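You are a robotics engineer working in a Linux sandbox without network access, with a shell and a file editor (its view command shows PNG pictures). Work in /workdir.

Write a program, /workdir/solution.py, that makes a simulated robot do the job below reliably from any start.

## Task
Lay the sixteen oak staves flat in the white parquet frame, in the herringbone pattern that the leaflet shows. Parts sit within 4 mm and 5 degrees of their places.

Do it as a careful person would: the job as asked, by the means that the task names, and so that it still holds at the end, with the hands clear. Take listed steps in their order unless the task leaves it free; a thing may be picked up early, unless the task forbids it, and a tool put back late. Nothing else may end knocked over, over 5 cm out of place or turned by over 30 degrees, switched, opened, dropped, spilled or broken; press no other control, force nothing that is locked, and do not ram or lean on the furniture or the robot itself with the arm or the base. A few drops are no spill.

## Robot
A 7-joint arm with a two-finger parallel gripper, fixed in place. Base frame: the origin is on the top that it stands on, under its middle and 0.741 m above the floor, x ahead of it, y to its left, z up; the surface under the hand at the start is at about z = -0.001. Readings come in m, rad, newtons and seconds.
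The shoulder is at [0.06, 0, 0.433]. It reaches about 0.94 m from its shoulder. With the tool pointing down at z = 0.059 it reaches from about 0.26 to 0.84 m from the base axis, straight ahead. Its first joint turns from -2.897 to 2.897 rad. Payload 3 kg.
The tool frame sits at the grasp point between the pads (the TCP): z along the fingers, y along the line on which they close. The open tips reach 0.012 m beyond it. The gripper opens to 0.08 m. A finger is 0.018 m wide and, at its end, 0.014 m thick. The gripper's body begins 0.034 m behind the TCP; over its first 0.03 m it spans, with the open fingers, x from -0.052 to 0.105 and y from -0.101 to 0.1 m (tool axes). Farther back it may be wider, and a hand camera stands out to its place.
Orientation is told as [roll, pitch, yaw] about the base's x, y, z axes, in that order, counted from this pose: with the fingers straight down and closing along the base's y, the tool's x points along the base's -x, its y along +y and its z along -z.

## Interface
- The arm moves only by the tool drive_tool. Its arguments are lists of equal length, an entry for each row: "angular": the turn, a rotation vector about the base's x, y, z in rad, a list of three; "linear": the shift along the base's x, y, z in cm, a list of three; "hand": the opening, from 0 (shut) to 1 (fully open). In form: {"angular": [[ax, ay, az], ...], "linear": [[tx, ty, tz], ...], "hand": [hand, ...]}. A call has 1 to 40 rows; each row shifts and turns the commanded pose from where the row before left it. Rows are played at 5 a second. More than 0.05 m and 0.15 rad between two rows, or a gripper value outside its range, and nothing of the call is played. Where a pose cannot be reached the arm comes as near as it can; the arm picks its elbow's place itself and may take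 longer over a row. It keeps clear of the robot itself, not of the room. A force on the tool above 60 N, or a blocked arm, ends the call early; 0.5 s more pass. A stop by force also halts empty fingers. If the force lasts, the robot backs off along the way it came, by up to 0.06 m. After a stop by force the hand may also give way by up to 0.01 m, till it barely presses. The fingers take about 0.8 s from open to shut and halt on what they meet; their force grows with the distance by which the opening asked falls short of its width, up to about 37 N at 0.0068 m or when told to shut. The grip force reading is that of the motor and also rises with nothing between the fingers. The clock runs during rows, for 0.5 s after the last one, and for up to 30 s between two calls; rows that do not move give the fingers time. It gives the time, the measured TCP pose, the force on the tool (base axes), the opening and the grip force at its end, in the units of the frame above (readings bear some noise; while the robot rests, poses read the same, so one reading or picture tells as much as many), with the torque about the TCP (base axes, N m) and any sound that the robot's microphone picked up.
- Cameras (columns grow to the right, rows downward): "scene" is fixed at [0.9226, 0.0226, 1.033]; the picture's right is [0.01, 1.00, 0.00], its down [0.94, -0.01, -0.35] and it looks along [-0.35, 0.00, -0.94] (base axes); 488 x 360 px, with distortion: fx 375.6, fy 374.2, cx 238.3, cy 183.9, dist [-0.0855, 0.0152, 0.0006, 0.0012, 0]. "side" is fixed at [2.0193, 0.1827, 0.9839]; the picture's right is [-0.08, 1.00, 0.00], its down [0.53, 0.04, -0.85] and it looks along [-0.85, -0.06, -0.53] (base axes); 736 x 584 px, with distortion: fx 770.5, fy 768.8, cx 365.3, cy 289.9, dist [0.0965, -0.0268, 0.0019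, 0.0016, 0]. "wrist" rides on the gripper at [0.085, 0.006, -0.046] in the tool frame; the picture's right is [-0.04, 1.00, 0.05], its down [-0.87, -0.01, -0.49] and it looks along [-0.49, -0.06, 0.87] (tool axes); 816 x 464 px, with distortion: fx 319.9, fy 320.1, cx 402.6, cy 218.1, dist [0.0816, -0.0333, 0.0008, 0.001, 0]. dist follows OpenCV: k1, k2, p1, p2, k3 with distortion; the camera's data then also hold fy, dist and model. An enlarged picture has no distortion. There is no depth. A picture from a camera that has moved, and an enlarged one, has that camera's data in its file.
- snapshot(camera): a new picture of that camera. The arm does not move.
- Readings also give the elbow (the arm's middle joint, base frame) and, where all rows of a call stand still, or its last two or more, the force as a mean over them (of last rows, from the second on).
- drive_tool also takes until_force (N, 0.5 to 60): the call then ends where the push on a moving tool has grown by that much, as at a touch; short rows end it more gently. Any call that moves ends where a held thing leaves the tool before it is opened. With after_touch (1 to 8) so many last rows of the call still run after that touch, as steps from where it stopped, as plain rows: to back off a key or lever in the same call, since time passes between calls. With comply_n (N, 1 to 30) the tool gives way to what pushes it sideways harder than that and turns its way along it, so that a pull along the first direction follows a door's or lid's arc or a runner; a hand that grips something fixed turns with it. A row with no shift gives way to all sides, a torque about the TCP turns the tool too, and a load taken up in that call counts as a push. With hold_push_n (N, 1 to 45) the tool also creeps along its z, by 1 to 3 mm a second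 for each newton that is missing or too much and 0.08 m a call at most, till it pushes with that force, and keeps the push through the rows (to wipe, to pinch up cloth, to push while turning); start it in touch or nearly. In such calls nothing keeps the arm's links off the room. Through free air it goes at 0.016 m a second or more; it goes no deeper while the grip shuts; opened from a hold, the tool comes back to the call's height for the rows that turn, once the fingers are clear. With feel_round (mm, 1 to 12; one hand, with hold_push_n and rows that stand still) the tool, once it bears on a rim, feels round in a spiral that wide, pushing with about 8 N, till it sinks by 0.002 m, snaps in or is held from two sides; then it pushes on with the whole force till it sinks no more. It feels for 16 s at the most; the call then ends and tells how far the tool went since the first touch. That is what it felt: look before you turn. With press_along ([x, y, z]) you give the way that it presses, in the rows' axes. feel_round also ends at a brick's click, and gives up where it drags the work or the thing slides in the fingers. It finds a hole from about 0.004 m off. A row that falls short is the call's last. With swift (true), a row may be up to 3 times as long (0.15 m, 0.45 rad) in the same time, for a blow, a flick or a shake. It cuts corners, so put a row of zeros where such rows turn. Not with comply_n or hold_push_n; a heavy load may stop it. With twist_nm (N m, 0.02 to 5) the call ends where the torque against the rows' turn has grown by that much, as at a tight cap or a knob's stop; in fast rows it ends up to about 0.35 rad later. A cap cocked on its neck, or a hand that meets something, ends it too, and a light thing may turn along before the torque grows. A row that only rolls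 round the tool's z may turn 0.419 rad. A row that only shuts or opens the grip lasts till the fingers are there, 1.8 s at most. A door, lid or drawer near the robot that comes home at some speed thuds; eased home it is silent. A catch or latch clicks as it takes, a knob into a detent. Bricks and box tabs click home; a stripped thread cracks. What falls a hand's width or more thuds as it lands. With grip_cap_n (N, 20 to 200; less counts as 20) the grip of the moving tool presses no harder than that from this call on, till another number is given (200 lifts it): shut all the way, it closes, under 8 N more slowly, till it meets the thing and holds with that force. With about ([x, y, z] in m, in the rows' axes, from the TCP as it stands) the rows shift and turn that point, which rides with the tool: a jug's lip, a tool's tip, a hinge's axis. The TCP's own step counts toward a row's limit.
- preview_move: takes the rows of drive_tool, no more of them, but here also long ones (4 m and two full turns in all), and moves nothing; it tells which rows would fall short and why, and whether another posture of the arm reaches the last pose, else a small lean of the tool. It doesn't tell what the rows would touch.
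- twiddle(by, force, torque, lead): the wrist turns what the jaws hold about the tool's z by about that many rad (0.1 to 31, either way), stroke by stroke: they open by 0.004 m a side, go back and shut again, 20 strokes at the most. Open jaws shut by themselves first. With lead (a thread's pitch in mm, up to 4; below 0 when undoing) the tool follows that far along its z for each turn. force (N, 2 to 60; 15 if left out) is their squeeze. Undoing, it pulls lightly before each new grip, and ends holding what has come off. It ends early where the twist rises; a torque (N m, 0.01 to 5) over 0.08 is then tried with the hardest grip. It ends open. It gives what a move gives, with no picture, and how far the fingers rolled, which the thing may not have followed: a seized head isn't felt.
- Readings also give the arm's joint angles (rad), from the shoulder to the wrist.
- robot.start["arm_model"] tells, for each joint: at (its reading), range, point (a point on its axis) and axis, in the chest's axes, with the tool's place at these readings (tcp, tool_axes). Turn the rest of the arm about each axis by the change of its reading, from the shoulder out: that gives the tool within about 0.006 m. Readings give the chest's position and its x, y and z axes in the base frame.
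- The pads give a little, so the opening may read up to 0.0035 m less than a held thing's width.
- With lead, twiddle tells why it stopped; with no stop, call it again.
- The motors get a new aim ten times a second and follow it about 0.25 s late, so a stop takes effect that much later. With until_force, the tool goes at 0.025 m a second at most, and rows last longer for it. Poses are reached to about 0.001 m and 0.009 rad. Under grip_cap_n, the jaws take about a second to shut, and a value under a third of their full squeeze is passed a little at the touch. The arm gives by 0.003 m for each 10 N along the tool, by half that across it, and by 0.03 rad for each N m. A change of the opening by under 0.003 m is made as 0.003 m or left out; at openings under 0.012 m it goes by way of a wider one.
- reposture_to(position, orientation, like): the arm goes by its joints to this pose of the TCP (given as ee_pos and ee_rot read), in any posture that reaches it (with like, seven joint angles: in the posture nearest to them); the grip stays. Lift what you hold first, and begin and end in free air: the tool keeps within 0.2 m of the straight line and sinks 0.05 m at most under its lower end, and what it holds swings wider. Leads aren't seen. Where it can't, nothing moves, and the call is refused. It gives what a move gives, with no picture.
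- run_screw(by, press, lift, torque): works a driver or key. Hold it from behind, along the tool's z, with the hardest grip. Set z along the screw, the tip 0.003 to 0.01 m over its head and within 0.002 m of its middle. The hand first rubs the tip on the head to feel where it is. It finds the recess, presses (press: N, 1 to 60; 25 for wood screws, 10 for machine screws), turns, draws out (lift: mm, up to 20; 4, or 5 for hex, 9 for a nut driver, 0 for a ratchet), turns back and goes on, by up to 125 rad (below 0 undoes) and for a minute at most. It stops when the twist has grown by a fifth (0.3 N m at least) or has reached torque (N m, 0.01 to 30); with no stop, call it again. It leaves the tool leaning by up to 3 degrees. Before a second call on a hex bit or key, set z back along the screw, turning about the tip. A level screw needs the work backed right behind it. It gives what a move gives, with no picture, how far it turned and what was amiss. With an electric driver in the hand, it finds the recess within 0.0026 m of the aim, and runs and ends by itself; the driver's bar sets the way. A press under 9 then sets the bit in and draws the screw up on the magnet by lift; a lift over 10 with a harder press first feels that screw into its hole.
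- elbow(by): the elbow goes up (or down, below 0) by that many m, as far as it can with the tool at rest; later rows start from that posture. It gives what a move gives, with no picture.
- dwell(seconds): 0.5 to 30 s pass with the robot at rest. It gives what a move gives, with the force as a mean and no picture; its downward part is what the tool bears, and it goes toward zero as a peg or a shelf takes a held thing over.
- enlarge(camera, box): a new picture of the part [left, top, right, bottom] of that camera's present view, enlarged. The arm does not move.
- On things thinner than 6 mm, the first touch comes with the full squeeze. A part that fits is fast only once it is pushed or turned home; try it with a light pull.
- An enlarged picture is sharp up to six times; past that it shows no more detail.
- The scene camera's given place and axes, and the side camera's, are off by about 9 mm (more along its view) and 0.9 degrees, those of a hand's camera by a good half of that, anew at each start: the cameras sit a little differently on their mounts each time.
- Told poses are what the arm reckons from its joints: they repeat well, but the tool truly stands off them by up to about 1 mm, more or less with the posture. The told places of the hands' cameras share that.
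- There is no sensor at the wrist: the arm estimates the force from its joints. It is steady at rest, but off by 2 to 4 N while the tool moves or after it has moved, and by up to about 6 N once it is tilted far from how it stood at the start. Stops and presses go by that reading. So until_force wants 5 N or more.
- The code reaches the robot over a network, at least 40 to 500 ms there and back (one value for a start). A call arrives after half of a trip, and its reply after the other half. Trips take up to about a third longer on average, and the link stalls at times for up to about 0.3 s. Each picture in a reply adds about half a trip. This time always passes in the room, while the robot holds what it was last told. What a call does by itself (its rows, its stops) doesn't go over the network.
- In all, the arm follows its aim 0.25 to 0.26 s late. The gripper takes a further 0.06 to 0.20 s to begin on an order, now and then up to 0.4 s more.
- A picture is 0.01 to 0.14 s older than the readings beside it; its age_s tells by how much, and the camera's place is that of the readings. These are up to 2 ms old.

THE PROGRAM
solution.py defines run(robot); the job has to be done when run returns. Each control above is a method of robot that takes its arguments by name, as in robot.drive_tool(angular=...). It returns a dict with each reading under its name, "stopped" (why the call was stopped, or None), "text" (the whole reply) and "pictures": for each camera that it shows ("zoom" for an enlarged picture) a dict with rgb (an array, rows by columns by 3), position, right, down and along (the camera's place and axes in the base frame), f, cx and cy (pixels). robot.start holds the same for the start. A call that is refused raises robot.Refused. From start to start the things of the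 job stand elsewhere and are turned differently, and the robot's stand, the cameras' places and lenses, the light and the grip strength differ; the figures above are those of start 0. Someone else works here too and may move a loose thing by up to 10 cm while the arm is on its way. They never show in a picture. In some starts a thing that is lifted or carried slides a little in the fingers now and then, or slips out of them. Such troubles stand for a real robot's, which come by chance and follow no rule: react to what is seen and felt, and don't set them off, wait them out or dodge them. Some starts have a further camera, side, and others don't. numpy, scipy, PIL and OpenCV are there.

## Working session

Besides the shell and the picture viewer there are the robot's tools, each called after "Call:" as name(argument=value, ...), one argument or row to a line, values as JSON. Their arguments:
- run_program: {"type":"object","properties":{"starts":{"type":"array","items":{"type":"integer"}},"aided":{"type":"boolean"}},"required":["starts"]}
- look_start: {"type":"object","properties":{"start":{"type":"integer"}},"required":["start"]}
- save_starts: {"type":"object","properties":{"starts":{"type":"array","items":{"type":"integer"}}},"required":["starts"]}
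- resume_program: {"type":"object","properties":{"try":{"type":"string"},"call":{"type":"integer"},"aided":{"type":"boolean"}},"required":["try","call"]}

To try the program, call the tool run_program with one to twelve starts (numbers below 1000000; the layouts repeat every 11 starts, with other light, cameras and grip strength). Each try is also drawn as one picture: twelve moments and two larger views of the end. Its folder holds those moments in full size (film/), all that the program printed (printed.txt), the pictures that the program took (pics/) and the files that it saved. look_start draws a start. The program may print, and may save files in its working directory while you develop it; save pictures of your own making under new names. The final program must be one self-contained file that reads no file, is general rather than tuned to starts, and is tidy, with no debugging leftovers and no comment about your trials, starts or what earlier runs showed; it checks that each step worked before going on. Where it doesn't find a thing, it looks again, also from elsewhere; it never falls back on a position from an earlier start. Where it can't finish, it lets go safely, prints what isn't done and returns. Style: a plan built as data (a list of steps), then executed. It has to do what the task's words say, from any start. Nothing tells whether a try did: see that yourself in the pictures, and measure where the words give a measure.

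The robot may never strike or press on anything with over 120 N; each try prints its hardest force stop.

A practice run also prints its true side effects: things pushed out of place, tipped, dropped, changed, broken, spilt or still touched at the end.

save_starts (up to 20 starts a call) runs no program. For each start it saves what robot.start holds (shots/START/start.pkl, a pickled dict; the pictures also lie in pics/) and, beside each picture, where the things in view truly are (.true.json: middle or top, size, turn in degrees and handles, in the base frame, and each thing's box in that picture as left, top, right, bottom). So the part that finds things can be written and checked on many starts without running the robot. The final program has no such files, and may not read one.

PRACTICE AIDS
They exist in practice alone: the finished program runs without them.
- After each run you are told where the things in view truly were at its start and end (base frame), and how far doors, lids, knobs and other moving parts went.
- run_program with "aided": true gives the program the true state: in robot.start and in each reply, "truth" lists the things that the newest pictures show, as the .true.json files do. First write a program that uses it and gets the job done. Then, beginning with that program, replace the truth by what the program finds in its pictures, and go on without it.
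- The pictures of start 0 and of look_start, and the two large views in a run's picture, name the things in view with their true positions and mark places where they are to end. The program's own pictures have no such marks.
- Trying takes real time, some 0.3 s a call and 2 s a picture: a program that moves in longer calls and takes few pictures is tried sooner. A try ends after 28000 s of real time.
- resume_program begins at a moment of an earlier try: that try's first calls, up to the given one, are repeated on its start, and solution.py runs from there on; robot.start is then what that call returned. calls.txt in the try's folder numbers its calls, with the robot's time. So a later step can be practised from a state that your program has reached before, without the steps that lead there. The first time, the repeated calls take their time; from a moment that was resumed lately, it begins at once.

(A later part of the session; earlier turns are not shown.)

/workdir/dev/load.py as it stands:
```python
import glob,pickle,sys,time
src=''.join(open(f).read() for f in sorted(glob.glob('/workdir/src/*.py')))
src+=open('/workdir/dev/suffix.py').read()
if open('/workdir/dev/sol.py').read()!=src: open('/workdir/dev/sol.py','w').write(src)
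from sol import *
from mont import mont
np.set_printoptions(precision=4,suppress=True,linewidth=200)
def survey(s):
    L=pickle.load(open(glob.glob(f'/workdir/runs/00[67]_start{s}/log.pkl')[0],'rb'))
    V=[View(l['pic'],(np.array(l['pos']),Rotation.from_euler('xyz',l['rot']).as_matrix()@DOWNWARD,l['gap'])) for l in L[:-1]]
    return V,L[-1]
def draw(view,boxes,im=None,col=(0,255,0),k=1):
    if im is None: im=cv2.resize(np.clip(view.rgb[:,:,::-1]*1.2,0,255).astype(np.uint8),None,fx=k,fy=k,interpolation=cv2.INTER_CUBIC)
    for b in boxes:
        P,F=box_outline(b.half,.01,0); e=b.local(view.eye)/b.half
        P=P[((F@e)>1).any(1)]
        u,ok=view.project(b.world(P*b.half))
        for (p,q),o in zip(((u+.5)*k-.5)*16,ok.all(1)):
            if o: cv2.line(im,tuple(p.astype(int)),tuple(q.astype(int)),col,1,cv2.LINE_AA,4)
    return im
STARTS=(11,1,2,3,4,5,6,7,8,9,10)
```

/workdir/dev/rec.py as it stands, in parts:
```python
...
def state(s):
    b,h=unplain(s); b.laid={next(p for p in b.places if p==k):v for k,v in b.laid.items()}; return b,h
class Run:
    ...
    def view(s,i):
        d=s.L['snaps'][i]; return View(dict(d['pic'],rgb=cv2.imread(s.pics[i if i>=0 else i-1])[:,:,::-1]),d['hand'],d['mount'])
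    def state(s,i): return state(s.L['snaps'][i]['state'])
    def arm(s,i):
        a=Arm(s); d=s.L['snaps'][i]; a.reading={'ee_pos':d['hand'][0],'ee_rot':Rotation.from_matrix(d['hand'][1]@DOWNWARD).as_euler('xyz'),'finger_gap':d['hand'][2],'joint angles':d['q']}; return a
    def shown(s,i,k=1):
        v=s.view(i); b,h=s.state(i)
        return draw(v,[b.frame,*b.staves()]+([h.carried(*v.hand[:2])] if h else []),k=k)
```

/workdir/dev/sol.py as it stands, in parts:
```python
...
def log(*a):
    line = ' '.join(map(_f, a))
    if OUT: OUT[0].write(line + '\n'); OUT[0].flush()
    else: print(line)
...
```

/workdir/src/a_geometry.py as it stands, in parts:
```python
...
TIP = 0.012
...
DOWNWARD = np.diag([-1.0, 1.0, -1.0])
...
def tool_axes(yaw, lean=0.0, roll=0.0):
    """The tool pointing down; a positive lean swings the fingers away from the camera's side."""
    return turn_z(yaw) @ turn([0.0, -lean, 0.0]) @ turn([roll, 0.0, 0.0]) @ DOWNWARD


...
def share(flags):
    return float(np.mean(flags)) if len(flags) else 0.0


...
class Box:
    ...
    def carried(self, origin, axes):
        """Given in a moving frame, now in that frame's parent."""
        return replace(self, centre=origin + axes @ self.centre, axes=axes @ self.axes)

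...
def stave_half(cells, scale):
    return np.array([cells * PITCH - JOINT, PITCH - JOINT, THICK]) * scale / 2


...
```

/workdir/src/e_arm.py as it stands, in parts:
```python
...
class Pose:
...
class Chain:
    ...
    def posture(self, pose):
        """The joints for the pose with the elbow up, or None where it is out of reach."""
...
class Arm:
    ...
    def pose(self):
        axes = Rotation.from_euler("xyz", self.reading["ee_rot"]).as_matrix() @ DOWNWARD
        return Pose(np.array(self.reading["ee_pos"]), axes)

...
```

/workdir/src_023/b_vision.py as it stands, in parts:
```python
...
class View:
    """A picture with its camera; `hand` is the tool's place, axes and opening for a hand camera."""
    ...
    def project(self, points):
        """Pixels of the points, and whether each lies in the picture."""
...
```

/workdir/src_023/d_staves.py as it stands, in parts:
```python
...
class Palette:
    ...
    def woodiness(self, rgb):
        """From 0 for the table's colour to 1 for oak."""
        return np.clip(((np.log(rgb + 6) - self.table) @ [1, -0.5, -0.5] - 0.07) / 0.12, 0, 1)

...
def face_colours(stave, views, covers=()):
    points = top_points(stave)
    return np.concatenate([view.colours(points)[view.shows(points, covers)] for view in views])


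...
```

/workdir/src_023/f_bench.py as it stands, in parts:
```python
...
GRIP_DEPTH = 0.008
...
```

Call:
run_program(
  starts=[100,101,102,103,104,105,106,107,108,109,110],
  aided=true,
)

```text
start 100: the program ran to its end; ended at 1097 s after 512 calls; force stops 0; side effects: none; picture: runs/023_start100/film.png
truly, at the start (base frame, m): parquet frame middle [0.475, 0.141, 0.01], turned 51.0 degrees; short pale stave middle [0.3, -0.068, 0.009], turned 160.0 degrees; square pale stave middle [0.532, 0.417, 0.009], turned 144.0 degrees; long dark stave middle [0.69, 0.211, 0.009], turned 147.0 degrees; long dark stave middle [0.763, 0.266, 0.009], turned 126.0 degrees; long dark stave middle [0.82, 0.335, 0.009], turned 133.0 degrees; short dark stave middle [0.658, 0.349, 0.009], turned 140.0 degrees; square dark stave middle [0.171, 0.139, 0.009], turned 106.0 degrees; square pale stave middle [0.592, 0.49, 0.009], turned 147.0 degrees; short pale stave middle [0.223, -0.139, 0.009], turned 139.0 degrees; long pale stave middle [0.461, -0.082, 0.009], turned 147.0 degrees; long pale stave middle [0.408, -0.122, 0.009], turned 141.0 degrees; long pale stave middle [0.357, -0.177, 0.009], turned 122.0 degrees; long pale stave middle [0.346, -0.005, 0.009], turned 150.0 degrees; square dark stave middle [0.17, -0.05, 0.009], turned 144.0 degrees; short dark stave middle [0.707, 0.406, 0.009], turned 126.0 degrees
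truly, at the end (base frame, m): parquet frame middle [0.472, 0.142, 0.01], turned 51.0 degrees; short pale stave middle [0.342, 0.144, 0.021], turned -129.0 degrees; square pale stave middle [0.458, 0.284, 0.021], turned 50.0 degrees; long dark stave middle [0.417, 0.108, 0.021], turned 141.0 degrees; long dark stave middle [0.422, 0.052, 0.021], turned 141.0 degrees; long dark stave middle [0.582, 0.182, 0.021], turned 141.0 degrees; short dark stave middle [0.571, 0.138, 0.021], turned 141.0 degrees; square dark stave middle [0.562, 0.093, 0.021], turned 141.0 degrees; square pale stave middle [0.361, 0.103, 0.021], turned -129.0 degrees; short pale stave middle [0.476, 0.243, 0.021], turned 51.0 degrees; long pale stave middle [0.498, 0.145, 0.021], turned -129.0 degrees; long pale stave middle [0.494, 0.203, 0.021], turned -129.0 degrees; long pale stave middle [0.512, 0.031, 0.021], turned 51.0 degrees; long pale stave middle [0.504, 0.089, 0.021], turned -129.0 degrees; square dark stave middle [0.431, 0.252, 0.021], turned 141.0 degrees; short dark stave middle [0.421, 0.208, 0.021], turned 141.0 degrees
While trying to lay the long dark stave at column 2, row 3: the arm was stopped in row 9: the held thing left the tool.
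16 of 16 staves are laid and checked.

start 101: the program ran to its end; ended at 1940 s after 932 calls; force stops 0; side effects: none; picture: runs/023_start101/film.png
truly, at the start (base frame, m): parquet frame middle [0.526, 0.134, 0.003], turned 52.0 degrees; short pale stave middle [0.328, -0.059, 0.002], turned 144.0 degrees; square pale stave middle [0.243, 0.127, 0.002], turned 159.0 degrees; long dark stave middle [0.26, -0.206, 0.002], turned 130.0 degrees; long dark stave middle [0.353, 0.029, 0.002], turned 129.0 degrees; long dark stave middle [0.743, 0.431, 0.002], turned 129.0 degrees; short dark stave middle [0.744, 0.281, 0.002], turned -26.0 degrees; square dark stave middle [0.533, 0.429, 0.002], turned 130.0 degrees; square pale stave middle [0.195, -0.113, 0.002], turned 119.0 degrees; short pale stave middle [0.273, -0.113, 0.002], turned 129.0 degrees; long pale stave middle [0.472, -0.103, 0.002], turned 153.0 degrees; long pale stave middle [0.432, -0.152, 0.002], turned 152.0 degrees; long pale stave middle [0.674, 0.381, 0.002], turned -24.0 degrees; long pale stave middle [0.699, 0.239, 0.002], turned 154.0 degrees; square dark stave middle [0.558, 0.498, 0.002], turned 127.0 degrees; short dark stave middle [0.824, 0.332, 0.002], turned 126.0 degrees
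truly, at the end (base frame, m): parquet frame middle [0.525, 0.134, 0.003], turned 52.0 degrees; short pale stave middle [0.526, 0.237, 0.014], turned -127.0 degrees; square pale stave middle [0.506, 0.276, 0.014], turned -128.0 degrees; long dark stave middle [0.463, 0.155, 0.014], turned 142.0 degrees; long dark stave middle [0.478, 0.042, 0.014], turned 142.0 degrees; long dark stave middle [0.635, 0.178, 0.014], turned 142.0 degrees; short dark stave middle [0.472, 0.199, 0.014], turned -37.0 degrees; square dark stave middle [0.617, 0.088, 0.014], turned 142.0 degrees; square pale stave middle [0.414, 0.091, 0.014], turned -128.0 degrees; short pale stave middle [0.395, 0.132, 0.014], turned 52.0 degrees; long pale stave middle [0.552, 0.138, 0.014], turned -128.0 degrees; long pale stave middle [0.558, 0.081, 0.014], turned -128.0 degrees; long pale stave middle [0.567, 0.024, 0.014], turned 52.0 degrees; long pale stave middle [0.545, 0.195, 0.014], turned -128.0 degrees; square dark stave middle [0.48, 0.243, 0.014], turned 142.0 degrees; short dark stave middle [0.625, 0.132, 0.014], turned 142.0 degrees
While trying to lay the square pale stave at column 1, row 5: no square pale stave came free.
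While trying to lay the square pale stave at column 1, row 5: no square pale stave came free.
While trying to lay the square pale stave at column 1, row 5: no square pale stave came free.
While trying to lay the long dark stave at column 3, row 4: the arm was stopped in row 11: the held thing left the tool.
16 of 16 staves are laid and checked.

start 102: the program ran to its end; ended at 1135 s after 535 calls; force stops 0; side effects: none; picture: runs/023_start102/film.png
truly, at the start (base frame, m): parquet frame middle [0.525, 0.119, 0.003], turned 47.0 degrees; short pale stave middle [0.299, -0.06, 0.002], turned 134.0 degrees; square pale stave middle [0.554, 0.544, 0.002], turned 154.0 degrees; long dark stave middle [0.714, 0.196, 0.002], turned 133.0 degrees; long dark stave middle [0.458, -0.1, 0.002], turned -40.0 degrees; long dark stave middle [0.814, 0.318, 0.002], turned 106.0 degrees; short dark stave middle [0.664, 0.347, 0.002], turned 117.0 degrees; square dark stave middle [0.17, -0.054, 0.002], turned 153.0 degrees; square pale stave middle [0.624, 0.276, 0.002], turned 115.0 degrees; short pale stave middle [0.242, -0.144, 0.002], turned 151.0 degrees; long pale stave middle [0.284, 0.089, 0.002], turned -62.0 degrees; long pale stave middle [0.56, 0.356, 0.002], turned 134.0 degrees; long pale stave middle [0.345, -0.227, 0.002], turned 156.0 degrees; long pale stave middle [0.767, 0.231, 0.002], turned 140.0 degrees; square dark stave middle [0.222, 0.032, 0.002], turned 89.0 degrees; short dark stave middle [0.712, 0.422, 0.002], turned 125.0 degrees
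truly, at the end (base frame, m): parquet frame middle [0.525, 0.119, 0.003], turned 47.0 degrees; short pale stave middle [0.396, 0.128, 0.014], turned 47.0 degrees; square pale stave middle [0.52, 0.261, 0.014], turned -133.0 degrees; long dark stave middle [0.466, 0.145, 0.014], turned 137.0 degrees; long dark stave middle [0.468, 0.088, 0.014], turned -43.0 degrees; long dark stave middle [0.637, 0.151, 0.014], turned 137.0 degrees; short dark stave middle [0.478, 0.187, 0.014], turned 137.0 degrees; square dark stave middle [0.612, 0.064, 0.014], turned 137.0 degrees; square pale stave middle [0.412, 0.086, 0.014], turned 47.0 degrees; short pale stave middle [0.534, 0.218, 0.014], turned 47.0 degrees; long pale stave middle [0.555, 0.062, 0.014], turned -133.0 degrees; long pale stave middle [0.551, 0.177, 0.014], turned 48.0 degrees; long pale stave middle [0.553, 0.119, 0.014], turned -133.0 degrees; long pale stave middle [0.558, 0.006, 0.014], turned -133.0 degrees; square dark stave middle [0.491, 0.23, 0.014], turned -43.0 degrees; short dark stave middle [0.624, 0.108, 0.014], turned 137.0 degrees
16 of 16 staves are laid and checked.

start 103: the program ran to its end; ended at 1076 s after 508 calls; force stops 0; side effects: none; picture: runs/023_start103/film.png
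truly, at the start (base frame, m): parquet frame middle [0.522, 0.12, 0.007], turned 44.0 degrees; short pale stave middle [0.761, 0.368, 0.006], turned 127.0 degrees; square pale stave middle [0.628, 0.429, 0.006], turned 111.0 degrees; long dark stave middle [0.305, -0.253, 0.006], turned 118.0 degrees; long dark stave middle [0.825, 0.203, 0.006], turned 134.0 degrees; long dark stave middle [0.85, 0.262, 0.006], turned 136.0 degrees; short dark stave middle [0.712, 0.3, 0.006], turned 102.0 degrees; square dark stave middle [0.271, 0.076, 0.006], turned 162.0 degrees; square pale stave middle [0.183, 0.0, 0.006], turned 110.0 degrees; short pale stave middle [0.268, -0.121, 0.006], turned 132.0 degrees; long pale stave middle [0.442, -0.117, 0.006], turned 121.0 degrees; long pale stave middle [0.399, -0.16, 0.006], turned 127.0 degrees; long pale stave middle [0.74, 0.158, 0.006], turned 119.0 degrees; long pale stave middle [0.607, 0.321, 0.006], turned -28.0 degrees; square dark stave middle [0.664, 0.364, 0.006], turned 122.0 degrees; short dark stave middle [0.319, -0.076, 0.006], turned 122.0 degrees
truly, at the end (base frame, m): parquet frame middle [0.522, 0.12, 0.007], turned 43.0 degrees; short pale stave middle [0.539, 0.219, 0.018], turned 44.0 degrees; square pale stave middle [0.408, 0.096, 0.018], turned 44.0 degrees; long dark stave middle [0.465, 0.094, 0.018], turned 133.0 degrees; long dark stave middle [0.466, 0.15, 0.018], turned 133.0 degrees; long dark stave middle [0.635, 0.145, 0.018], turned 134.0 degrees; short dark stave middle [0.481, 0.191, 0.018], turned 134.0 degrees; square dark stave middle [0.603, 0.062, 0.018], turned 134.0 degrees; square pale stave middle [0.525, 0.26, 0.018], turned -136.0 degrees; short pale stave middle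 [0.396, 0.138, 0.018], turned 43.0 degrees; long pale stave middle [0.549, 0.12, 0.018], turned 44.0 degrees; long pale stave middle [0.547, 0.064, 0.018], turned 44.0 degrees; long pale stave middle [0.547, 0.007, 0.018], turned 44.0 degrees; long pale stave middle [0.55, 0.175, 0.018], turned 44.0 degrees; square dark stave middle [0.496, 0.232, 0.018], turned 134.0 degrees; short dark stave middle [0.619, 0.103, 0.018], turned 133.0 degrees
16 of 16 staves are laid and checked.

start 104: the program ran to its end; ended at 1232 s after 488 calls; force stops 0; side effects: none; picture: runs/023_start104/film.png
truly, at the start (base frame, m): parquet frame middle [0.414, -0.203, 0.004], turned 2.0 degrees; short pale stave middle [0.148, -0.239, 0.003], turned 97.0 degrees; square pale stave middle [0.184, -0.004, 0.003], turned 120.0 degrees; long dark stave middle [0.771, -0.353, 0.003], turned -91.0 degrees; long dark stave middle [0.693, -0.243, 0.003], turned 92.0 degrees; long dark stave middle [0.036, -0.389, 0.003], turned 80.0 degrees; short dark stave middle [0.045, -0.268, 0.003], turned 83.0 degrees; square dark stave middle [0.056, -0.144, 0.003], turned 80.0 degrees; square pale stave middle [0.695, -0.115, 0.003], turned 77.0 degrees; short pale stave middle [0.681, -0.37, 0.003], turned 104.0 degrees; long pale stave middle [0.228, -0.386, 0.003], turned 89.0 degrees; long pale stave middle [0.14, -0.385, 0.003], turned 76.0 degrees; long pale stave middle [0.605, -0.38, 0.003], turned -84.0 degrees; long pale stave middle [0.206, -0.205, 0.003], turned 99.0 degrees; square dark stave middle [0.776, -0.069, 0.003], turned 83.0 degrees; short dark stave middle [0.764, -0.2, 0.003], turned 81.0 degrees
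truly, at the end (base frame, m): parquet frame middle [0.416, -0.205, 0.004], turned 3.0 degrees; short pale stave middle [0.496, -0.138, 0.016], turned 2.0 degrees; square pale stave middle [0.513, -0.096, 0.016], turned -178.0 degrees; long dark stave middle [0.521, -0.262, 0.016], turned -87.0 degrees; long dark stave middle [0.313, -0.229, 0.016], turned 93.0 degrees; long dark stave middle [0.391, -0.143, 0.016], turned 93.0 degrees; short dark stave middle [0.431, -0.121, 0.016], turned 93.0 degrees; square dark stave middle [0.44, -0.307, 0.016], turned 92.0 degrees; square pale stave middle [0.309, -0.147, 0.016], turned -177.0 degrees; short pale stave middle [0.328, -0.105, 0.016], turned -177.0 degrees; long pale stave middle [0.397, -0.266, 0.016], turned 3.0 degrees; long pale stave middle [0.437, -0.223, 0.016], turned 3.0 degrees; long pale stave middle [0.477, -0.18, 0.016], turned 3.0 degrees; long pale stave middle [0.358, -0.311, 0.016], turned 3.0 degrees; square dark stave middle [0.472, -0.098, 0.016], turned 93.0 degrees; short dark stave middle [0.48, -0.284, 0.016], turned 92.0 degrees
While trying to lay the square pale stave at column 6, row 6: the frame does not seem to be where it was.
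16 of 16 staves are laid and checked.

start 105: the program ran to its end; ended at 1212 s after 600 calls; force stops 0; side effects: none; picture: runs/023_start105/film.png
truly, at the start (base frame, m): parquet frame middle [0.463, 0.108, 0.01], turned 48.0 degrees; short pale stave middle [0.309, -0.107, 0.009], turned 140.0 degrees; square pale stave middle [0.582, 0.401, 0.009], turned 166.0 degrees; long dark stave middle [0.296, 0.012, 0.009], turned -47.0 degrees; long dark stave middle [0.802, 0.195, 0.009], turned 140.0 degrees; long dark stave middle [0.391, -0.195, 0.009], turned 127.0 degrees; short dark stave middle [0.324, -0.262, 0.009], turned -39.0 degrees; square dark stave middle [0.209, 0.02, 0.009], turned 147.0 degrees; square pale stave middle [0.586, 0.49, 0.009], turned 112.0 degrees; short pale stave middle [0.253, -0.194, 0.009], turned 133.0 degrees; long pale stave middle [0.75, 0.154, 0.009], turned 134.0 degrees; long pale stave middle [0.554, 0.283, 0.009], turned -43.0 degrees; long pale stave middle [0.651, 0.294, 0.009], turned -45.0 degrees; long pale stave middle [0.437, -0.133, 0.009], turned -45.0 degrees; square dark stave middle [0.171, -0.085, 0.009], turned 131.0 degrees; short dark stave middle [0.728, 0.36, 0.009], turned 128.0 degrees
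truly, at the end (base frame, m): parquet frame middle [0.463, 0.108, 0.01], turned 48.0 degrees; short pale stave middle [0.472, 0.205, 0.021], turned -132.0 degrees; square pale stave middle [0.355, 0.076, 0.021], turned 48.0 degrees; long dark stave middle [0.409, 0.078, 0.021], turned -42.0 degrees; long dark stave middle [0.412, 0.025, 0.021], turned 138.0 degrees; long dark stave middle [0.407, 0.132, 0.021], turned 138.0 degrees; short dark stave middle [0.557, 0.099, 0.021], turned -41.0 degrees; square dark stave middle [0.429, 0.214, 0.021], turned 138.0 degrees; square pale stave middle [0.456, 0.245, 0.021], turned -132.0 degrees; short pale stave middle [0.34, 0.116, 0.021], turned 48.0 degrees; long pale stave middle [0.495, 0.001, 0.021], turned 48.0 degrees; long pale stave middle [0.492, 0.055, 0.021], turned -132.0 degrees; long pale stave middle [0.488, 0.164, 0.021], turned -132.0 degrees; long pale stave middle [0.489, 0.11, 0.021], turned -132.0 degrees; square dark stave middle [0.547, 0.057, 0.021], turned 138.0 degrees; short dark stave middle [0.418, 0.173, 0.021], turned 138.0 degrees
While trying to lay the square pale stave at column 6, row 6: the square pale stave does not sit in the fingers as expected.
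While trying to lay the square pale stave at column 6, row 6: the square pale stave does not sit in the fingers as expected.
While trying to lay the square pale stave at column 6, row 6: the square pale stave does not sit in the fingers as expected.
While trying to lay the square pale stave at column 6, row 6: the square pale stave does not sit in the fingers as expected.
While trying to lay the square dark stave at column 4, row 1: the square dark stave does not sit in the fingers as expected.
While trying to lay the square dark stave at column 4, row 1: the square dark stave does not sit in the fingers as expected.
While trying to lay the square dark stave at column 4, row 1: the square dark stave does not sit in the fingers as expected.
16 of 16 staves are laid and checked.

start 106: the program ran to its end; ended at 1232 s after 559 calls; force stops 0; side effects: none; picture: runs/023_start106/film.png
truly, at the start (base frame, m): parquet frame middle [0.459, 0.179, 0.005], turned 58.0 degrees; short pale stave middle [0.28, -0.013, 0.004], turned 130.0 degrees; square pale stave middle [0.211, 0.111, 0.004], turned 149.0 degrees; long dark stave middle [0.309, 0.075, 0.004], turned 144.0 degrees; long dark stave middle [0.261, -0.192, 0.004], turned 133.0 degrees; long dark stave middle [0.693, 0.238, 0.004], turned -57.0 degrees; short dark stave middle [0.615, 0.408, 0.004], turned 157.0 degrees; square dark stave middle [0.506, 0.529, 0.004], turned 144.0 degrees; square pale stave middle [0.536, 0.473, 0.004], turned 134.0 degrees; short pale stave middle [0.283, -0.105, 0.004], turned 124.0 degrees; long pale stave middle [0.426, -0.039, 0.004], turned 129.0 degrees; long pale stave middle [0.381, -0.094, 0.004], turned 131.0 degrees; long pale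 stave middle [0.739, 0.341, 0.004], turned 123.0 degrees; long pale stave middle [0.788, 0.397, 0.004], turned -64.0 degrees; square dark stave middle [0.19, -0.058, 0.004], turned 140.0 degrees; short dark stave middle [0.679, 0.457, 0.004], turned 167.0 degrees
truly, at the end (base frame, m): parquet frame middle [0.459, 0.179, 0.005], turned 58.0 degrees; short pale stave middle [0.451, 0.273, 0.015], turned 58.0 degrees; square pale stave middle [0.428, 0.308, 0.015], turned -122.0 degrees; long dark stave middle [0.4, 0.192, 0.015], turned 148.0 degrees; long dark stave middle [0.556, 0.229, 0.015], turned 148.0 degrees; long dark stave middle [0.423, 0.09, 0.015], turned -32.0 degrees; short dark stave middle [0.551, 0.186, 0.015], turned 148.0 degrees; square dark stave middle [0.408, 0.276, 0.015], turned 148.0 degrees; square pale stave middle [0.36, 0.129, 0.015], turned 58.0 degrees; short pale stave middle [0.338, 0.165, 0.015], turned 58.0 degrees; long pale stave middle [0.484, 0.185, 0.015], turned 58.0 degrees; long pale stave middle [0.472, 0.237, 0.015], turned 58.0 degrees; long pale stave middle [0.508, 0.081, 0.015], turned 58.0 degrees; long pale stave middle [0.495, 0.133, 0.015], turned -122.0 degrees; square dark stave middle [0.547, 0.144, 0.015], turned 148.0 degrees; short dark stave middle [0.404, 0.234, 0.015], turned 147.0 degrees
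While trying to lay the long dark stave at column 1, row 2: the arm was stopped in row 7: the held thing left the tool.
While trying to lay the short dark stave at column 5, row 1: the short dark stave slipped out of the fingers.
16 of 16 staves are laid and checked.

start 107: the program ran to its end; ended at 1045 s after 498 calls; force stops 0; side effects: none; picture: runs/023_start107/film.png
truly, at the start (base frame, m): parquet frame middle [0.417, -0.249, 0.006], turned -2.0 degrees; short pale stave middle [0.157, -0.253, 0.005], turned 87.0 degrees; square pale stave middle [0.627, -0.134, 0.005], turned 96.0 degrees; long dark stave middle [0.233, -0.177, 0.005], turned 83.0 degrees; long dark stave middle [0.648, -0.426, 0.005], turned 85.0 degrees; long dark stave middle [0.025, -0.369, 0.005], turned -97.0 degrees; short dark stave middle [0.128, -0.359, 0.005], turned -101.0 degrees; square dark stave middle [0.227, -0.286, 0.005], turned 68.0 degrees; square pale stave middle [0.115, -0.155, 0.005], turned 96.0 degrees; short pale stave middle [0.04, -0.25, 0.005], turned 90.0 degrees; long pale stave middle [0.21, -0.389, 0.005], turned 79.0 degrees; long pale stave middle [0.679, -0.281, 0.005], turned -113.0 degrees; long pale stave middle [0.737, -0.417, 0.005], turned -63.0 degrees; long pale stave middle [0.591, -0.435, 0.005], turned 86.0 degrees; square dark stave middle [0.712, -0.158, 0.005], turned 63.0 degrees; short dark stave middle [0.766, -0.293, 0.005], turned 73.0 degrees
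truly, at the end (base frame, m): parquet frame middle [0.417, -0.248, 0.006], turned -2.0 degrees; short pale stave middle [0.338, -0.14, 0.017], turned -2.0 degrees; square pale stave middle [0.315, -0.18, 0.017], turned -2.0 degrees; long dark stave middle [0.312, -0.263, 0.017], turned 88.0 degrees; long dark stave middle [0.517, -0.315, 0.017], turned 87.0 degrees; long dark stave middle [0.397, -0.184, 0.017], turned -93.0 degrees; short dark stave middle [0.474, -0.334, 0.017], turned -92.0 degrees; square dark stave middle [0.481, -0.146, 0.017], turned 88.0 degrees; square pale stave middle [0.525, -0.148, 0.017], turned 178.0 degrees; short pale stave middle [0.502, -0.189, 0.017], turned 178.0 degrees; long pale stave middle [0.48, -0.229, 0.017], turned -2.0 degrees; long pale stave middle [0.35, -0.35, 0.017], turned 177.0 degrees; long pale stave middle [0.436, -0.269, 0.017], turned -2.0 degrees; long pale stave middle [0.392, -0.308, 0.017], turned -2.0 degrees; square dark stave middle [0.432, -0.352, 0.017], turned 87.0 degrees; short dark stave middle [0.439, -0.165, 0.017], turned 87.0 degrees
While trying to lay the long dark stave at column 2, row 3: the long dark stave slipped out of the fingers.
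16 of 16 staves are laid and checked.

start 108: the program ran to its end; ended at 1070 s after 544 calls; force stops 0; side effects: none; picture: runs/023_start108/film.png
truly, at the start (base frame, m): parquet frame middle [0.496, 0.107, 0.004], turned 52.0 degrees; short pale stave middle [0.325, -0.099, 0.003], turned 149.0 degrees; square pale stave middle [0.237, -0.071, 0.003], turned 141.0 degrees; long dark stave middle [0.277, 0.022, 0.003], turned 143.0 degrees; long dark stave middle [0.75, 0.243, 0.003], turned 127.0 degrees; long dark stave middle [0.712, 0.17, 0.003], turned -32.0 degrees; short dark stave middle [0.649, 0.315, 0.003], turned 121.0 degrees; square dark stave middle [0.583, 0.389, 0.003], turned 151.0 degrees; square pale stave middle [0.18, 0.023, 0.003], turned 143.0 degrees; short pale stave middle [0.248, -0.175, 0.003], turned 153.0 degrees; long pale stave middle [0.465, -0.126, 0.003], turned 143.0 degrees; long pale stave middle [0.408, -0.202, 0.003], turned 144.0 degrees; long pale stave middle [0.353, -0.276, 0.003], turned 159.0 degrees; long pale stave middle [0.831, 0.283, 0.003], turned -46.0 degrees; square dark stave middle [0.593, 0.48, 0.003], turned 154.0 degrees; short dark stave middle [0.724, 0.407, 0.003], turned 136.0 degrees
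truly, at the end (base frame, m): parquet frame middle [0.496, 0.107, 0.004], turned 52.0 degrees; short pale stave middle [0.366, 0.107, 0.015], turned -128.0 degrees; square pale stave middle [0.385, 0.066, 0.015], turned -128.0 degrees; long dark stave middle [0.607, 0.149, 0.015], turned 141.0 degrees; long dark stave middle [0.449, 0.016, 0.015], turned 142.0 degrees; long dark stave middle [0.435, 0.129, 0.015], turned -38.0 degrees; short dark stave middle [0.444, 0.173, 0.015], turned 142.0 degrees; square dark stave middle [0.454, 0.217, 0.015], turned 141.0 degrees; square pale stave middle [0.48, 0.25, 0.015], turned -129.0 degrees; short pale stave middle [0.499, 0.209, 0.015], turned -128.0 degrees; long pale stave middle [0.524, 0.111, 0.015], turned -129.0 degrees; long pale stave middle [0.518, 0.169, 0.015], turned -128.0 degrees; long pale stave middle [0.538, -0.004, 0.015], turned -128.0 degrees; long pale stave middle [0.531, 0.055, 0.015], turned -128.0 degrees; square dark stave middle [0.588, 0.059, 0.015], turned 142.0 degrees; short dark stave middle [0.597, 0.104, 0.015], turned 141.0 degrees
16 of 16 staves are laid and checked.

start 109: the program ran to its end; ended at 1333 s after 622 calls; force stops 0; side effects: none; picture: runs/023_start109/film.png
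truly, at the start (base frame, m): parquet frame middle [0.494, 0.127, 0.009], turned 45.0 degrees; short pale stave middle [0.256, -0.115, 0.008], turned 115.0 degrees; square pale stave middle [0.615, 0.44, 0.008], turned 141.0 degrees; long dark stave middle [0.723, 0.158, 0.008], turned 148.0 degrees; long dark stave middle [0.765, 0.22, 0.008], turned 131.0 degrees; long dark stave middle [0.817, 0.291, 0.008], turned 138.0 degrees; short dark stave middle [0.666, 0.327, 0.008], turned 139.0 degrees; square dark stave middle [0.552, 0.412, 0.008], turned 159.0 degrees; square pale stave middle [0.21, -0.033, 0.008], turned 120.0 degrees; short pale stave middle [0.729, 0.391, 0.008], turned 144.0 degrees; long pale stave middle [0.427, -0.089, 0.008], turned 132.0 degrees; long pale stave middle [0.359, -0.158, 0.008], turned 140.0 degrees; long pale stave middle [0.309, -0.254, 0.008], turned 134.0 degrees; long pale stave middle [0.342, 0.009, 0.008], turned 135.0 degrees; square dark stave middle [0.192, 0.028, 0.008], turned 111.0 degrees; short dark stave middle [0.301, -0.054, 0.008], turned 145.0 degrees
truly, at the end (base frame, m): parquet frame middle [0.494, 0.127, 0.009], turned 45.0 degrees; short pale stave middle [0.507, 0.222, 0.02], turned 45.0 degrees; square pale stave middle [0.385, 0.1, 0.02], turned -135.0 degrees; long dark stave middle [0.438, 0.153, 0.02], turned 135.0 degrees; long dark stave middle [0.438, 0.046, 0.02], turned 135.0 degrees; long dark stave middle [0.602, 0.154, 0.02], turned 135.0 degrees; short dark stave middle [0.589, 0.114, 0.02], turned 135.0 degrees; square dark stave middle [0.465, 0.235, 0.02], turned 135.0 degrees; square pale stave middle [0.493, 0.262, 0.02], turned -134.0 degrees; short pale stave middle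 [0.371, 0.14, 0.02], turned -135.0 degrees; long pale stave middle [0.52, 0.126, 0.02], turned 45.0 degrees; long pale stave middle [0.521, 0.018, 0.02], turned -135.0 degrees; long pale stave middle [0.52, 0.072, 0.02], turned 45.0 degrees; long pale stave middle [0.52, 0.18, 0.02], turned -134.0 degrees; square dark stave middle [0.574, 0.072, 0.02], turned 135.0 degrees; short dark stave middle [0.452, 0.194, 0.02], turned 136.0 degrees
While trying to lay the long dark stave at column 3, row 4: the long dark stave is not where it was.
16 of 16 staves are laid and checked.

start 110: the program ran to its end; ended at 1169 s after 625 calls; force stops 0; side effects: none; picture: runs/023_start110/film.png
truly, at the start (base frame, m): parquet frame middle [0.51, 0.067, 0.01], turned 50.0 degrees; short pale stave middle [0.293, -0.107, 0.01], turned 131.0 degrees; square pale stave middle [0.223, -0.038, 0.01], turned 132.0 degrees; long dark stave middle [0.57, 0.234, 0.01], turned 142.0 degrees; long dark stave middle [0.802, 0.146, 0.01], turned 136.0 degrees; long dark stave middle [0.844, 0.215, 0.01], turned 155.0 degrees; short dark stave middle [0.39, -0.211, 0.01], turned -55.0 degrees; square dark stave middle [0.582, 0.4, 0.01], turned 144.0 degrees; square pale stave middle [0.171, -0.076, 0.01], turned 137.0 degrees; short pale stave middle [0.232, -0.161, 0.01], turned 99.0 degrees; long pale stave middle [0.448, -0.182, 0.01], turned 110.0 degrees; long pale stave middle [0.696, 0.253, 0.01], turned -30.0 degrees; long pale stave middle [0.724, 0.122, 0.01], turned -68.0 degrees; long pale stave middle [0.334, -0.013, 0.01], turned 127.0 degrees; square dark stave middle [0.657, 0.457, 0.01], turned 154.0 degrees; short dark stave middle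 [0.701, 0.338, 0.01], turned 148.0 degrees
truly, at the end (base frame, m): parquet frame middle [0.508, 0.066, 0.01], turned 50.0 degrees; short pale stave middle [0.389, 0.069, 0.021], turned 50.0 degrees; square pale stave middle [0.406, 0.031, 0.021], turned -130.0 degrees; long dark stave middle [0.454, 0.086, 0.021], turned 140.0 degrees; long dark stave middle [0.462, -0.017, 0.021], turned 140.0 degrees; long dark stave middle [0.611, 0.101, 0.021], turned 140.0 degrees; short dark stave middle [0.6, 0.059, 0.021], turned -40.0 degrees; square dark stave middle [0.591, 0.02, 0.021], turned 140.0 degrees; square pale stave middle [0.497, 0.197, 0.021], turned -129.0 degrees; short pale stave middle [0.513, 0.159, 0.021], turned 51.0 degrees; long pale stave middle [0.538, 0.015, 0.021], turned 50.0 degrees; long pale stave middle [0.534, 0.067, 0.021], turned 50.0 degrees; long pale stave middle [0.53, 0.121, 0.021], turned -129.0 degrees; long pale stave middle [0.544, -0.037, 0.021], turned 50.0 degrees; square dark stave middle [0.472, 0.167, 0.021], turned 140.0 degrees; short dark stave middle [0.462, 0.127, 0.021], turned 140.0 degrees
While trying to lay the long dark stave at column 3, row 4: the long dark stave is not where it was.
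While trying to lay the long pale stave at column 3, row 3: the arm was stopped in row 6: the held thing left the tool.
16 of 16 staves are laid and checked.
```

```bash
cd /workdir/dev && python3 rep.py 023 'Error|File|SOUND'; grep -E "drag|tow|stroke|SLIPPED|park|SETB" ../runs/023_start101/out.txt | head -48 | cut -c1-125; grep -B5 -m2 "SETBACK" ../runs/023_start105/out.txt | cut -c1-120; grep -B7 "SETBACK" ../runs/023_start105/out.txt | grep pic | tr '\n' ' '
```

```text
== 023_start100 laid 16 ok 15/15 worst 2.3 frame moved 3
== 023_start101 laid 16 ok 15/15 worst 2.8 frame moved 1
== 023_start102 laid 16 ok 15/15 worst 2.3 frame moved 0
== 023_start103 laid 16 ok 15/15 worst 1.7 frame moved 0
== 023_start104 laid 16 ok 15/15 worst 2.2 frame moved 3
== 023_start105 laid 16 ok 15/15 worst 2.0 frame moved 0
== 023_start106 laid 16 ok 15/15 worst 2.2 frame moved 0
== 023_start107 laid 16 ok 15/15 worst 2.5 frame moved 1
== 023_start108 laid 16 ok 15/15 worst 2.0 frame moved 0
== 023_start109 laid 16 ok 15/15 worst 2.4 frame moved 0
== 023_start110 laid 16 ok 15/15 worst 2.0 frame moved 2
  tow 0.0393
 drag square pale stave [0.194 -0.114 0.002] [0.048 0.012 0.000] [2.6 0.4 0.0] 0.072
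 drag square pale stave [0.238 -0.100 0.002] [0.045 -0.047 0.000] [0.763 -0.200 -0.000] 0.072
 drag square pale stave [0.238 -0.100 0.002] [0.045 -0.047 -0.000] [0.760 -0.200 0.000] 0.072
 drag square pale stave [0.238 -0.100 0.002] [0.045 -0.047 0.000] [0.772 -0.200 0.000] 0.072
 drag square pale stave [0.238 -0.101 0.002] [0.045 -0.047 -0.000] [0.769 -0.200 0.000] 0.072
 drag square pale stave [0.238 -0.100 0.002] [0.045 -0.047 -0.000] [0.766 -0.200 0.000] 0.072
 drag square pale stave [0.238 -0.100 0.002] [0.045 -0.047 0.000] [0.767 -0.200 0.000] 0.072
SETBACK no square pale stave came free 384 29 None
 drag square pale stave [0.238 -0.100 0.002] [0.045 -0.047 0.000] [0.771 -0.200 0.000] 0.072
 drag square pale stave [0.238 -0.100 0.002] [0.045 -0.047 -0.000] [0.770 -0.200 0.000] 0.072
 drag square pale stave [0.238 -0.100 0.002] [0.045 -0.047 -0.000] [0.762 -0.200 0.000] 0.072
 drag square pale stave [0.238 -0.100 0.002] [0.045 -0.047 -0.000] [0.771 -0.200 0.000] 0.072
 drag square pale stave [0.238 -0.100 0.002] [0.045 -0.047 -0.000] [0.762 -0.200 -0.000] 0.072
 drag square pale stave [0.238 -0.100 0.002] [0.045 -0.047 0.000] [0.765 -0.200 0.000] 0.072
 drag square pale stave [0.238 -0.100 0.002] [0.045 -0.047 -0.000] [0.766 -0.200 -0.000] 0.072
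SETBACK no square pale stave came free 619 43 None
 drag square pale stave [0.238 -0.100 0.002] [0.045 -0.047 -0.000] [0.768 -0.200 0.000] 0.072
 drag square pale stave [0.238 -0.100 0.002] [0.045 -0.047 -0.000] [0.764 -0.200 0.000] 0.072
 drag square pale stave [0.238 -0.100 0.002] [0.045 -0.047 0.000] [0.765 -0.200 0.000] 0.072
 drag square pale stave [0.238 -0.100 0.002] [0.045 -0.047 0.000] [0.769 -0.200 -0.000] 0.072
 drag square pale stave [0.237 -0.100 0.002] [0.045 -0.047 0.000] [0.766 -0.200 0.000] 0.072
 drag square pale stave [0.238 -0.100 0.002] [0.045 -0.047 0.000] [0.770 -0.200 -0.000] 0.072
 drag square pale stave [0.238 -0.100 0.002] [0.045 -0.047 -0.000] [0.765 -0.200 0.000] 0.072
SETBACK no square pale stave came free 855 57 None
 drag square pale stave [0.238 -0.100 0.002] [0.045 -0.047 0.000] [0.769 -0.200 0.000] 0.072
 drag square pale stave [0.238 -0.100 0.002] [0.045 -0.047 -0.000] [0.772 -0.200 -0.000] 0.072
 drag square pale stave [0.238 -0.100 0.002] [0.045 -0.047 -0.000] [0.769 -0.200 0.000] 0.072
 drag square pale stave [0.238 -0.100 0.002] [0.045 -0.047 -0.000] [0.765 -0.200 0.000] 0.072
  tow 0.0391
 drag square pale stave [0.238 -0.099 0.002] [0.045 -0.047 -0.000] [0.769 -0.200 0.000] 0.072
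SETBACK the arm was stopped in row 11: the held thing left the tool 1.16e+03 78 stopped in row 11: the held thing left the to
  stroke True 0.00645 [2.6 3.1 2.7] 
 drag short dark stave [0.823 0.332 0.002] [-0.030 -0.011 -0.000] [3.6 -0.5 -0.0] 0
  stroke True 0.0781 [-2.0 3.5 4.8] 
 drag long pale stave [0.699 0.238 0.002] [0.020 -0.029 0.000] [0.357 -0.000 0.000] 0
  tow 0.0391
 drag square pale stave [0.243 0.126 0.002] [0.047 -0.018 -0.000] [2.8 0.2 0.0] 0.072
  stroke True -0.135 [2.2 0.6 3.2] 
  stroke True -0.135 [1.5 1.4 2.8] 
 drag short dark stave [0.795 0.320 0.002] [-0.050 -0.006 -0.000] [0.402 0.261 0.015] 0
  stroke True -0.268 [1.4 1.0 0.6] 
  stroke True -0.268 [2.3 2.3 2.1] 
 drag long dark stave [0.742 0.430 0.002] [-0.065 0.007 0.000] [0.686 0.285 0.009] 0
  stroke True -0.0197 [0.1 1.2 3.0] 
 drag long dark stave [0.694 0.436 0.002] [-0.019 0.007 -0.000] [0.616 0.017 0.004] 0
  stroke True -0.222 [-0.3 0.6 2.9] 
 drag long dark stave [0.692 0.438 0.002] [-0.019 0.007 0.000] [0.756 0.005 -0.006] 0
  pic 42
 see square pale stave [-0.5 1.3 -0.1] [-0.168 -0.213 0.066] 1
 see square pale stave [-0.5 1.3 -0.1] [-0.017 -0.086 -0.003] 1
 see square pale stave [-0.5 1.3 -0.2] [0.275 -0.103 -0.079] 1
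 see square pale stave [-0.5 1.3 -0.8] [1.6 -0.2 0.2] 1
SETBACK the square pale stave does not sit in the fingers as expected 564 43 None
--
  pic 44
 see square pale stave [-0.499 0.216 -0.028] [-0.102 0.079 0.140] 1
 see square pale stave [-0.479 0.171 -0.026] [-0.180 0.041 0.243] 1
 see square pale stave [-0.521 0.104 0.443] [-1.4 0.1 0.1] 1
 see square pale stave [-0.574 -0.038 -0.498] [0.685 0.022 0.016] 1
SETBACK the square pale stave does not sit in the fingers as expected 590 45 None
  pic 42   pic 44   pic 46   pic 48   pic 70   pic 72   pic 74 
```

```bash
cd /workdir/dev && grep -m3 -B6 "drag square pale stave \[0.238" ../runs/023_start101/out.txt | tail -7 | cut -c1-260; grep -m3 -B8 "drag square pale stave \[0.238" ../runs/023_start101/out.txt | grep -c FELL; cat > t33.py <<'EOF'
from rec import *
r=Run('023_start105'); ims=[]
for i in (38,42,44,50,70,76):
    v=r.view(i); b,h=r.state(i)
    if h is None: continue
    s=h.carried(*v.hand[:2]); c=face_colours(s,[v]); print(i,s.kind,len(c),np.median(c,0) if len(c) else None,share(b.palette.woodiness(c)),np.exp(b.palette.table)-6)
    if i in (42,70): ims.append(cv2.resize(r.shown(i),(600,340)))
r=Run('023_start101')
for i in (17,18): ims.append(cv2.resize(r.shown(i),(600,340)))
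cv2.imwrite('/workdir/view/m.png',np.vstack([np.hstack(ims[:2]),np.hstack(ims[2:])]))
EOF
python3 t33.py
```

```text
 see square pale stave [-0.094 0.001 0.000] [0.000 -0.000 -0.459] 1
grain square pale stave 3.75 -0.000717
FELL [0.238 -0.100 0.014] [0.238 -0.099 0.024] [-0.4 0.8 0.2 2.9 0.6 -0.6 -1.5]  joints allow a turn about the tool's z of: [0.349, 0.0] chest position: [0.0001, 0.0001, 0.433] chest axes: [[1.0, 0.0, 0.0], [0.0, 1.0, 0.0], [0.0, 0.0, 1.0]]
FELL [0.238 -0.100 0.014] [0.238 -0.099 0.024] [-0.4 0.8 0.2 2.9 0.6 -0.6 -1.5]  joints allow a turn about the tool's z of: [0.349, 0.0] chest position: [0.0001, 0.0001, 0.433] chest axes: [[1.0, 0.0, 0.0], [0.0, 1.0, 0.0], [0.0, 0.0, 1.0]]
FELL [0.238 -0.100 0.014] [0.238 -0.099 0.024] [-0.4 0.8 0.2 2.9 0.6 -0.6 -1.5]  joints allow a turn about the tool's z of: [0.349, 0.0] chest position: [0.0001, 0.0001, 0.433] chest axes: [[1.0, 0.0, 0.0], [0.0, 1.0, 0.0], [0.0, 0.0, 1.0]]
FELL [0.238 -0.100 0.014] [0.238 -0.099 0.024] [-0.4 0.8 0.2 2.9 0.6 -0.6 -1.5]  joints allow a turn about the tool's z of: [0.349, 0.0] chest position: [0.0001, 0.0001, 0.433] chest axes: [[1.0, 0.0, 0.0], [0.0, 1.0, 0.0], [0.0, 0.0, 1.0]]
 drag square pale stave [0.238 -0.100 0.002] [0.045 -0.047 0.000] [0.772 -0.200 0.000] 0.072
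12
42 square pale stave 0 None 0.0 [80.3318 85.2714 76.817 ]
44 square pale stave 0 None 0.0 [80.3318 85.2714 76.817 ]
50 square pale stave 1 [90.7402 63.7402 28.668 ] 1.0 [80.3318 85.2714 76.817 ]
70 square dark stave 0 None 0.0 [80.3318 85.2714 76.817 ]
76 square dark stave 2 [16.627   8.7637  4.0762] 1.0 [80.3318 85.2714 76.817 ]
```

View /workdir/view/m.png

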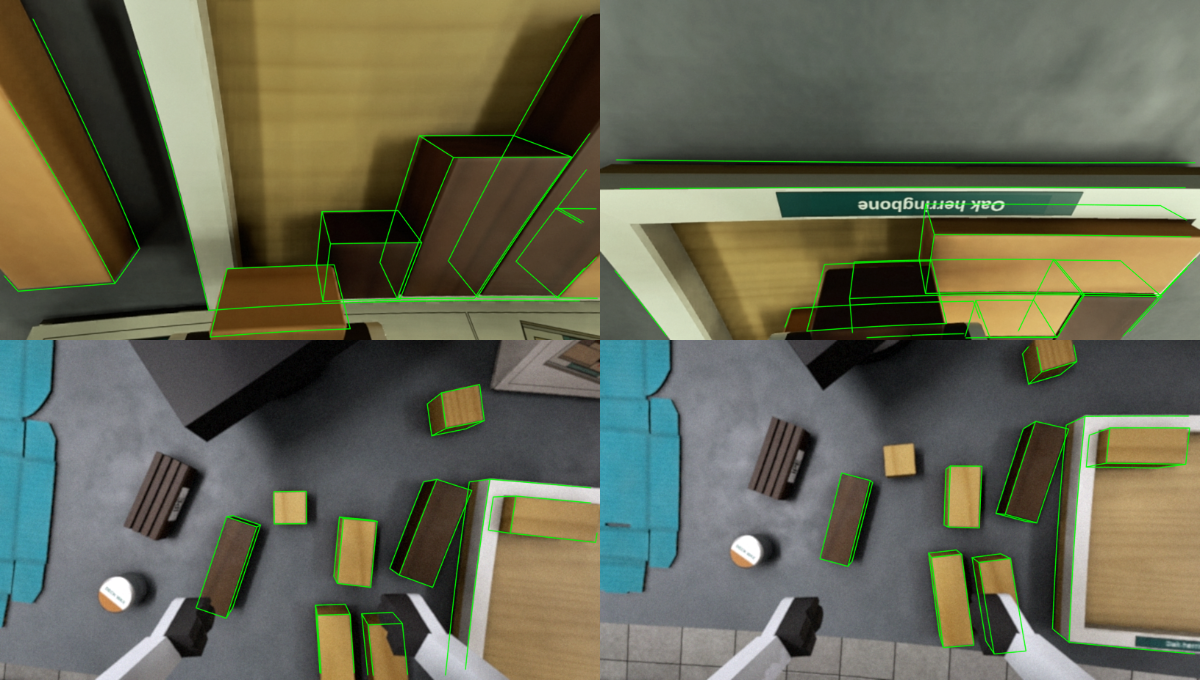

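Call:
save_starts(
  starts=[500,501,502,503,504,505,506,507,508,509,510,511,512,513,514,515,516,517,518,519],
)

```text
shots/500: start.pkl, pics/000_scene.true.json, pics/000_wrist.true.json, pics/000_side.true.json
shots/501: start.pkl, pics/000_scene.true.json, pics/000_wrist.true.json, pics/000_side.true.json
shots/502: start.pkl, pics/000_scene.true.json, pics/000_wrist.true.json, pics/000_side.true.json
shots/503: start.pkl, pics/000_scene.true.json, pics/000_wrist.true.json, pics/000_side.true.json
shots/504: start.pkl, pics/000_scene.true.json, pics/000_wrist.true.json, pics/000_side.true.json
shots/505: start.pkl, pics/000_scene.true.json, pics/000_wrist.true.json, pics/000_side.true.json
shots/506: start.pkl, pics/000_scene.true.json, pics/000_wrist.true.json, pics/000_side.true.json
shots/507: start.pkl, pics/000_scene.true.json, pics/000_wrist.true.json, pics/000_side.true.json
shots/508: start.pkl, pics/000_scene.true.json, pics/000_wrist.true.json, pics/000_side.true.json
shots/509: start.pkl, pics/000_scene.true.json, pics/000_wrist.true.json, pics/000_side.true.json
shots/510: start.pkl, pics/000_scene.true.json, pics/000_wrist.true.json, pics/000_side.true.json
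shots/511: start.pkl, pics/000_scene.true.json, pics/000_wrist.true.json, pics/000_side.true.json
shots/512: start.pkl, pics/000_scene.true.json, pics/000_wrist.true.json, pics/000_side.true.json
shots/513: start.pkl, pics/000_scene.true.json, pics/000_wrist.true.json, pics/000_side.true.json
shots/514: start.pkl, pics/000_scene.true.json, pics/000_wrist.true.json, pics/000_side.true.json
shots/515: start.pkl, pics/000_scene.true.json, pics/000_wrist.true.json, pics/000_side.true.json
shots/516: start.pkl, pics/000_scene.true.json, pics/000_wrist.true.json, pics/000_side.true.json
shots/517: start.pkl, pics/000_scene.true.json, pics/000_wrist.true.json, pics/000_side.true.json
shots/518: start.pkl, pics/000_scene.true.json, pics/000_wrist.true.json, pics/000_side.true.json
shots/519: start.pkl, pics/000_scene.true.json, pics/000_wrist.true.json, pics/000_side.true.json
```

```bash
cd /workdir/dev && cat > t34.py <<'EOF'
from rec import *
rows={}
def margin(v,pose):
    h=stave_half(1,.92); p=pose[0]+pose[1]@[h[0],0,TIP-GRIP_DEPTH]; q=pose[0]+pose[1]@[h[0],0,TIP-GRIP_DEPTH+2*h[2]]
    return round(v.size[1]-v.project(p)[0][1]),round(v.size[1]-v.project(q)[0][1])
for d in glob.glob('/workdir/runs/0[12]*_start*'):
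    try: s=pickle.load(open(d+'/log.pkl','rb'))['snaps'][0]
    except Exception: continue
    r=Run(d.split('/')[-1]); rows[int(d.split('start')[-1])]=margin(r.view(0),s['hand'])
for f in glob.glob('/workdir/shots/*/start.pkl'):
    s=pickle.load(open(f,'rb')); rows[int(f.split('/')[-2])]=margin(View(s['pictures']['wrist']),(np.array(s['ee_pos']),Rotation.from_euler('xyz',s['ee_rot']).as_matrix()@DOWNWARD))
R=sorted(rows.items(),key=lambda x:x[1]); print(len(R),R[:10],R[len(R)//2],R[-1])
r=Run('023_start101'); a=r.arm(17); print(a.chain.high,a.chain.low)
for z in (.024,.014): print(a.chain.posture(Pose(np.array([.238,-.1,z]),tool_axes(.77,-.2))))
EOF
python3 t34.py; cat ../runs/023_*/out.txt ../runs/018_*/out.txt | grep FELL | cut -c1-90 | sort | uniq -c | sort -rn | head -14
```

```text
61 [(105, (74, 135)), (4, (74, 135)), (15, (88, 147)), (12, (88, 150)), (9, (90, 148)), (24, (94, 152)), (504, (94, 153)), (516, (95, 151)), (102, (97, 153)), (29, (97, 157))] (519, (123, 179)) (502, (164, 210))
[2.8223 1.6879 2.8223 2.9969 2.8223 3.0841 2.0369] [-2.8223 -1.6879 -2.8223  0.82   -2.8223 -0.536  -3.6077]
[-0.1628  0.795  -0.0576  2.9543  0.2574 -0.5081 -1.1945]
[-0.1673  0.8401 -0.0562  2.9291  0.2474 -0.5276 -1.1851]
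      6 FELL [0.238 -0.100 0.014] [0.238 -0.100 0.021] [-0.4 0.8 0.2 2.9 0.6 -0.6 -1.5]  joints al
      5 FELL [0.238 -0.100 0.014] [0.238 -0.099 0.022] [-0.4 0.8 0.2 2.9 0.6 -0.6 -1.5]  joints al
      4 FELL [0.238 -0.100 0.014] [0.239 -0.100 0.021] [-0.4 0.8 0.2 2.9 0.6 -0.6 -1.5]  joints al
      4 FELL [0.238 -0.100 0.014] [0.238 -0.101 0.024] [-0.4 0.8 0.2 2.9 0.6 -0.6 -1.5]  joints al
      4 FELL [0.238 -0.100 0.014] [0.238 -0.101 0.020] [-0.4 0.8 0.2 2.9 0.6 -0.6 -1.5]  joints al
      4 FELL [0.238 -0.100 0.014] [0.238 -0.100 0.027] [-0.1 0.8 -0.1 3.0 0.2 -0.5 -1.1] joints al
      4 FELL [0.238 -0.100 0.014] [0.238 -0.100 0.026] [-0.1 0.8 -0.1 3.0 0.2 -0.5 -1.1]  joints a
      4 FELL [0.238 -0.100 0.014] [0.238 -0.100 0.024] [-0.4 0.8 0.2 2.9 0.6 -0.6 -1.5] ] joints a
      4 FELL [0.238 -0.100 0.014] [0.238 -0.100 0.023] [-0.1 0.8 -0.1 3.0 0.2 -0.5 -1.1] ] joints 
      4 FELL [0.238 -0.100 0.014] [0.238 -0.100 0.022] [-0.4 0.8 0.2 2.9 0.6 -0.6 -1.5]  joints al
      4 FELL [0.238 -0.100 0.014] [0.238 -0.100 0.021] [-0.4 0.8 0.2 2.9 0.6 -0.6 -1.5] ints allow
      4 FELL [0.238 -0.100 0.014] [0.238 -0.100 0.019] [-0.4 0.8 0.2 2.9 0.6 -0.6 -1.5] joints all
      4 FELL [0.238 -0.100 0.014] [0.238 -0.099 0.026] [-0.1 0.8 -0.1 3.0 0.2 -0.5 -1.1] joints al
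      4 FELL [0.238 -0.100 0.014] [0.238 -0.099 0.025] [-0.1 0.8 -0.1 3.0 0.2 -0.5 -1.1] ] joints 
```

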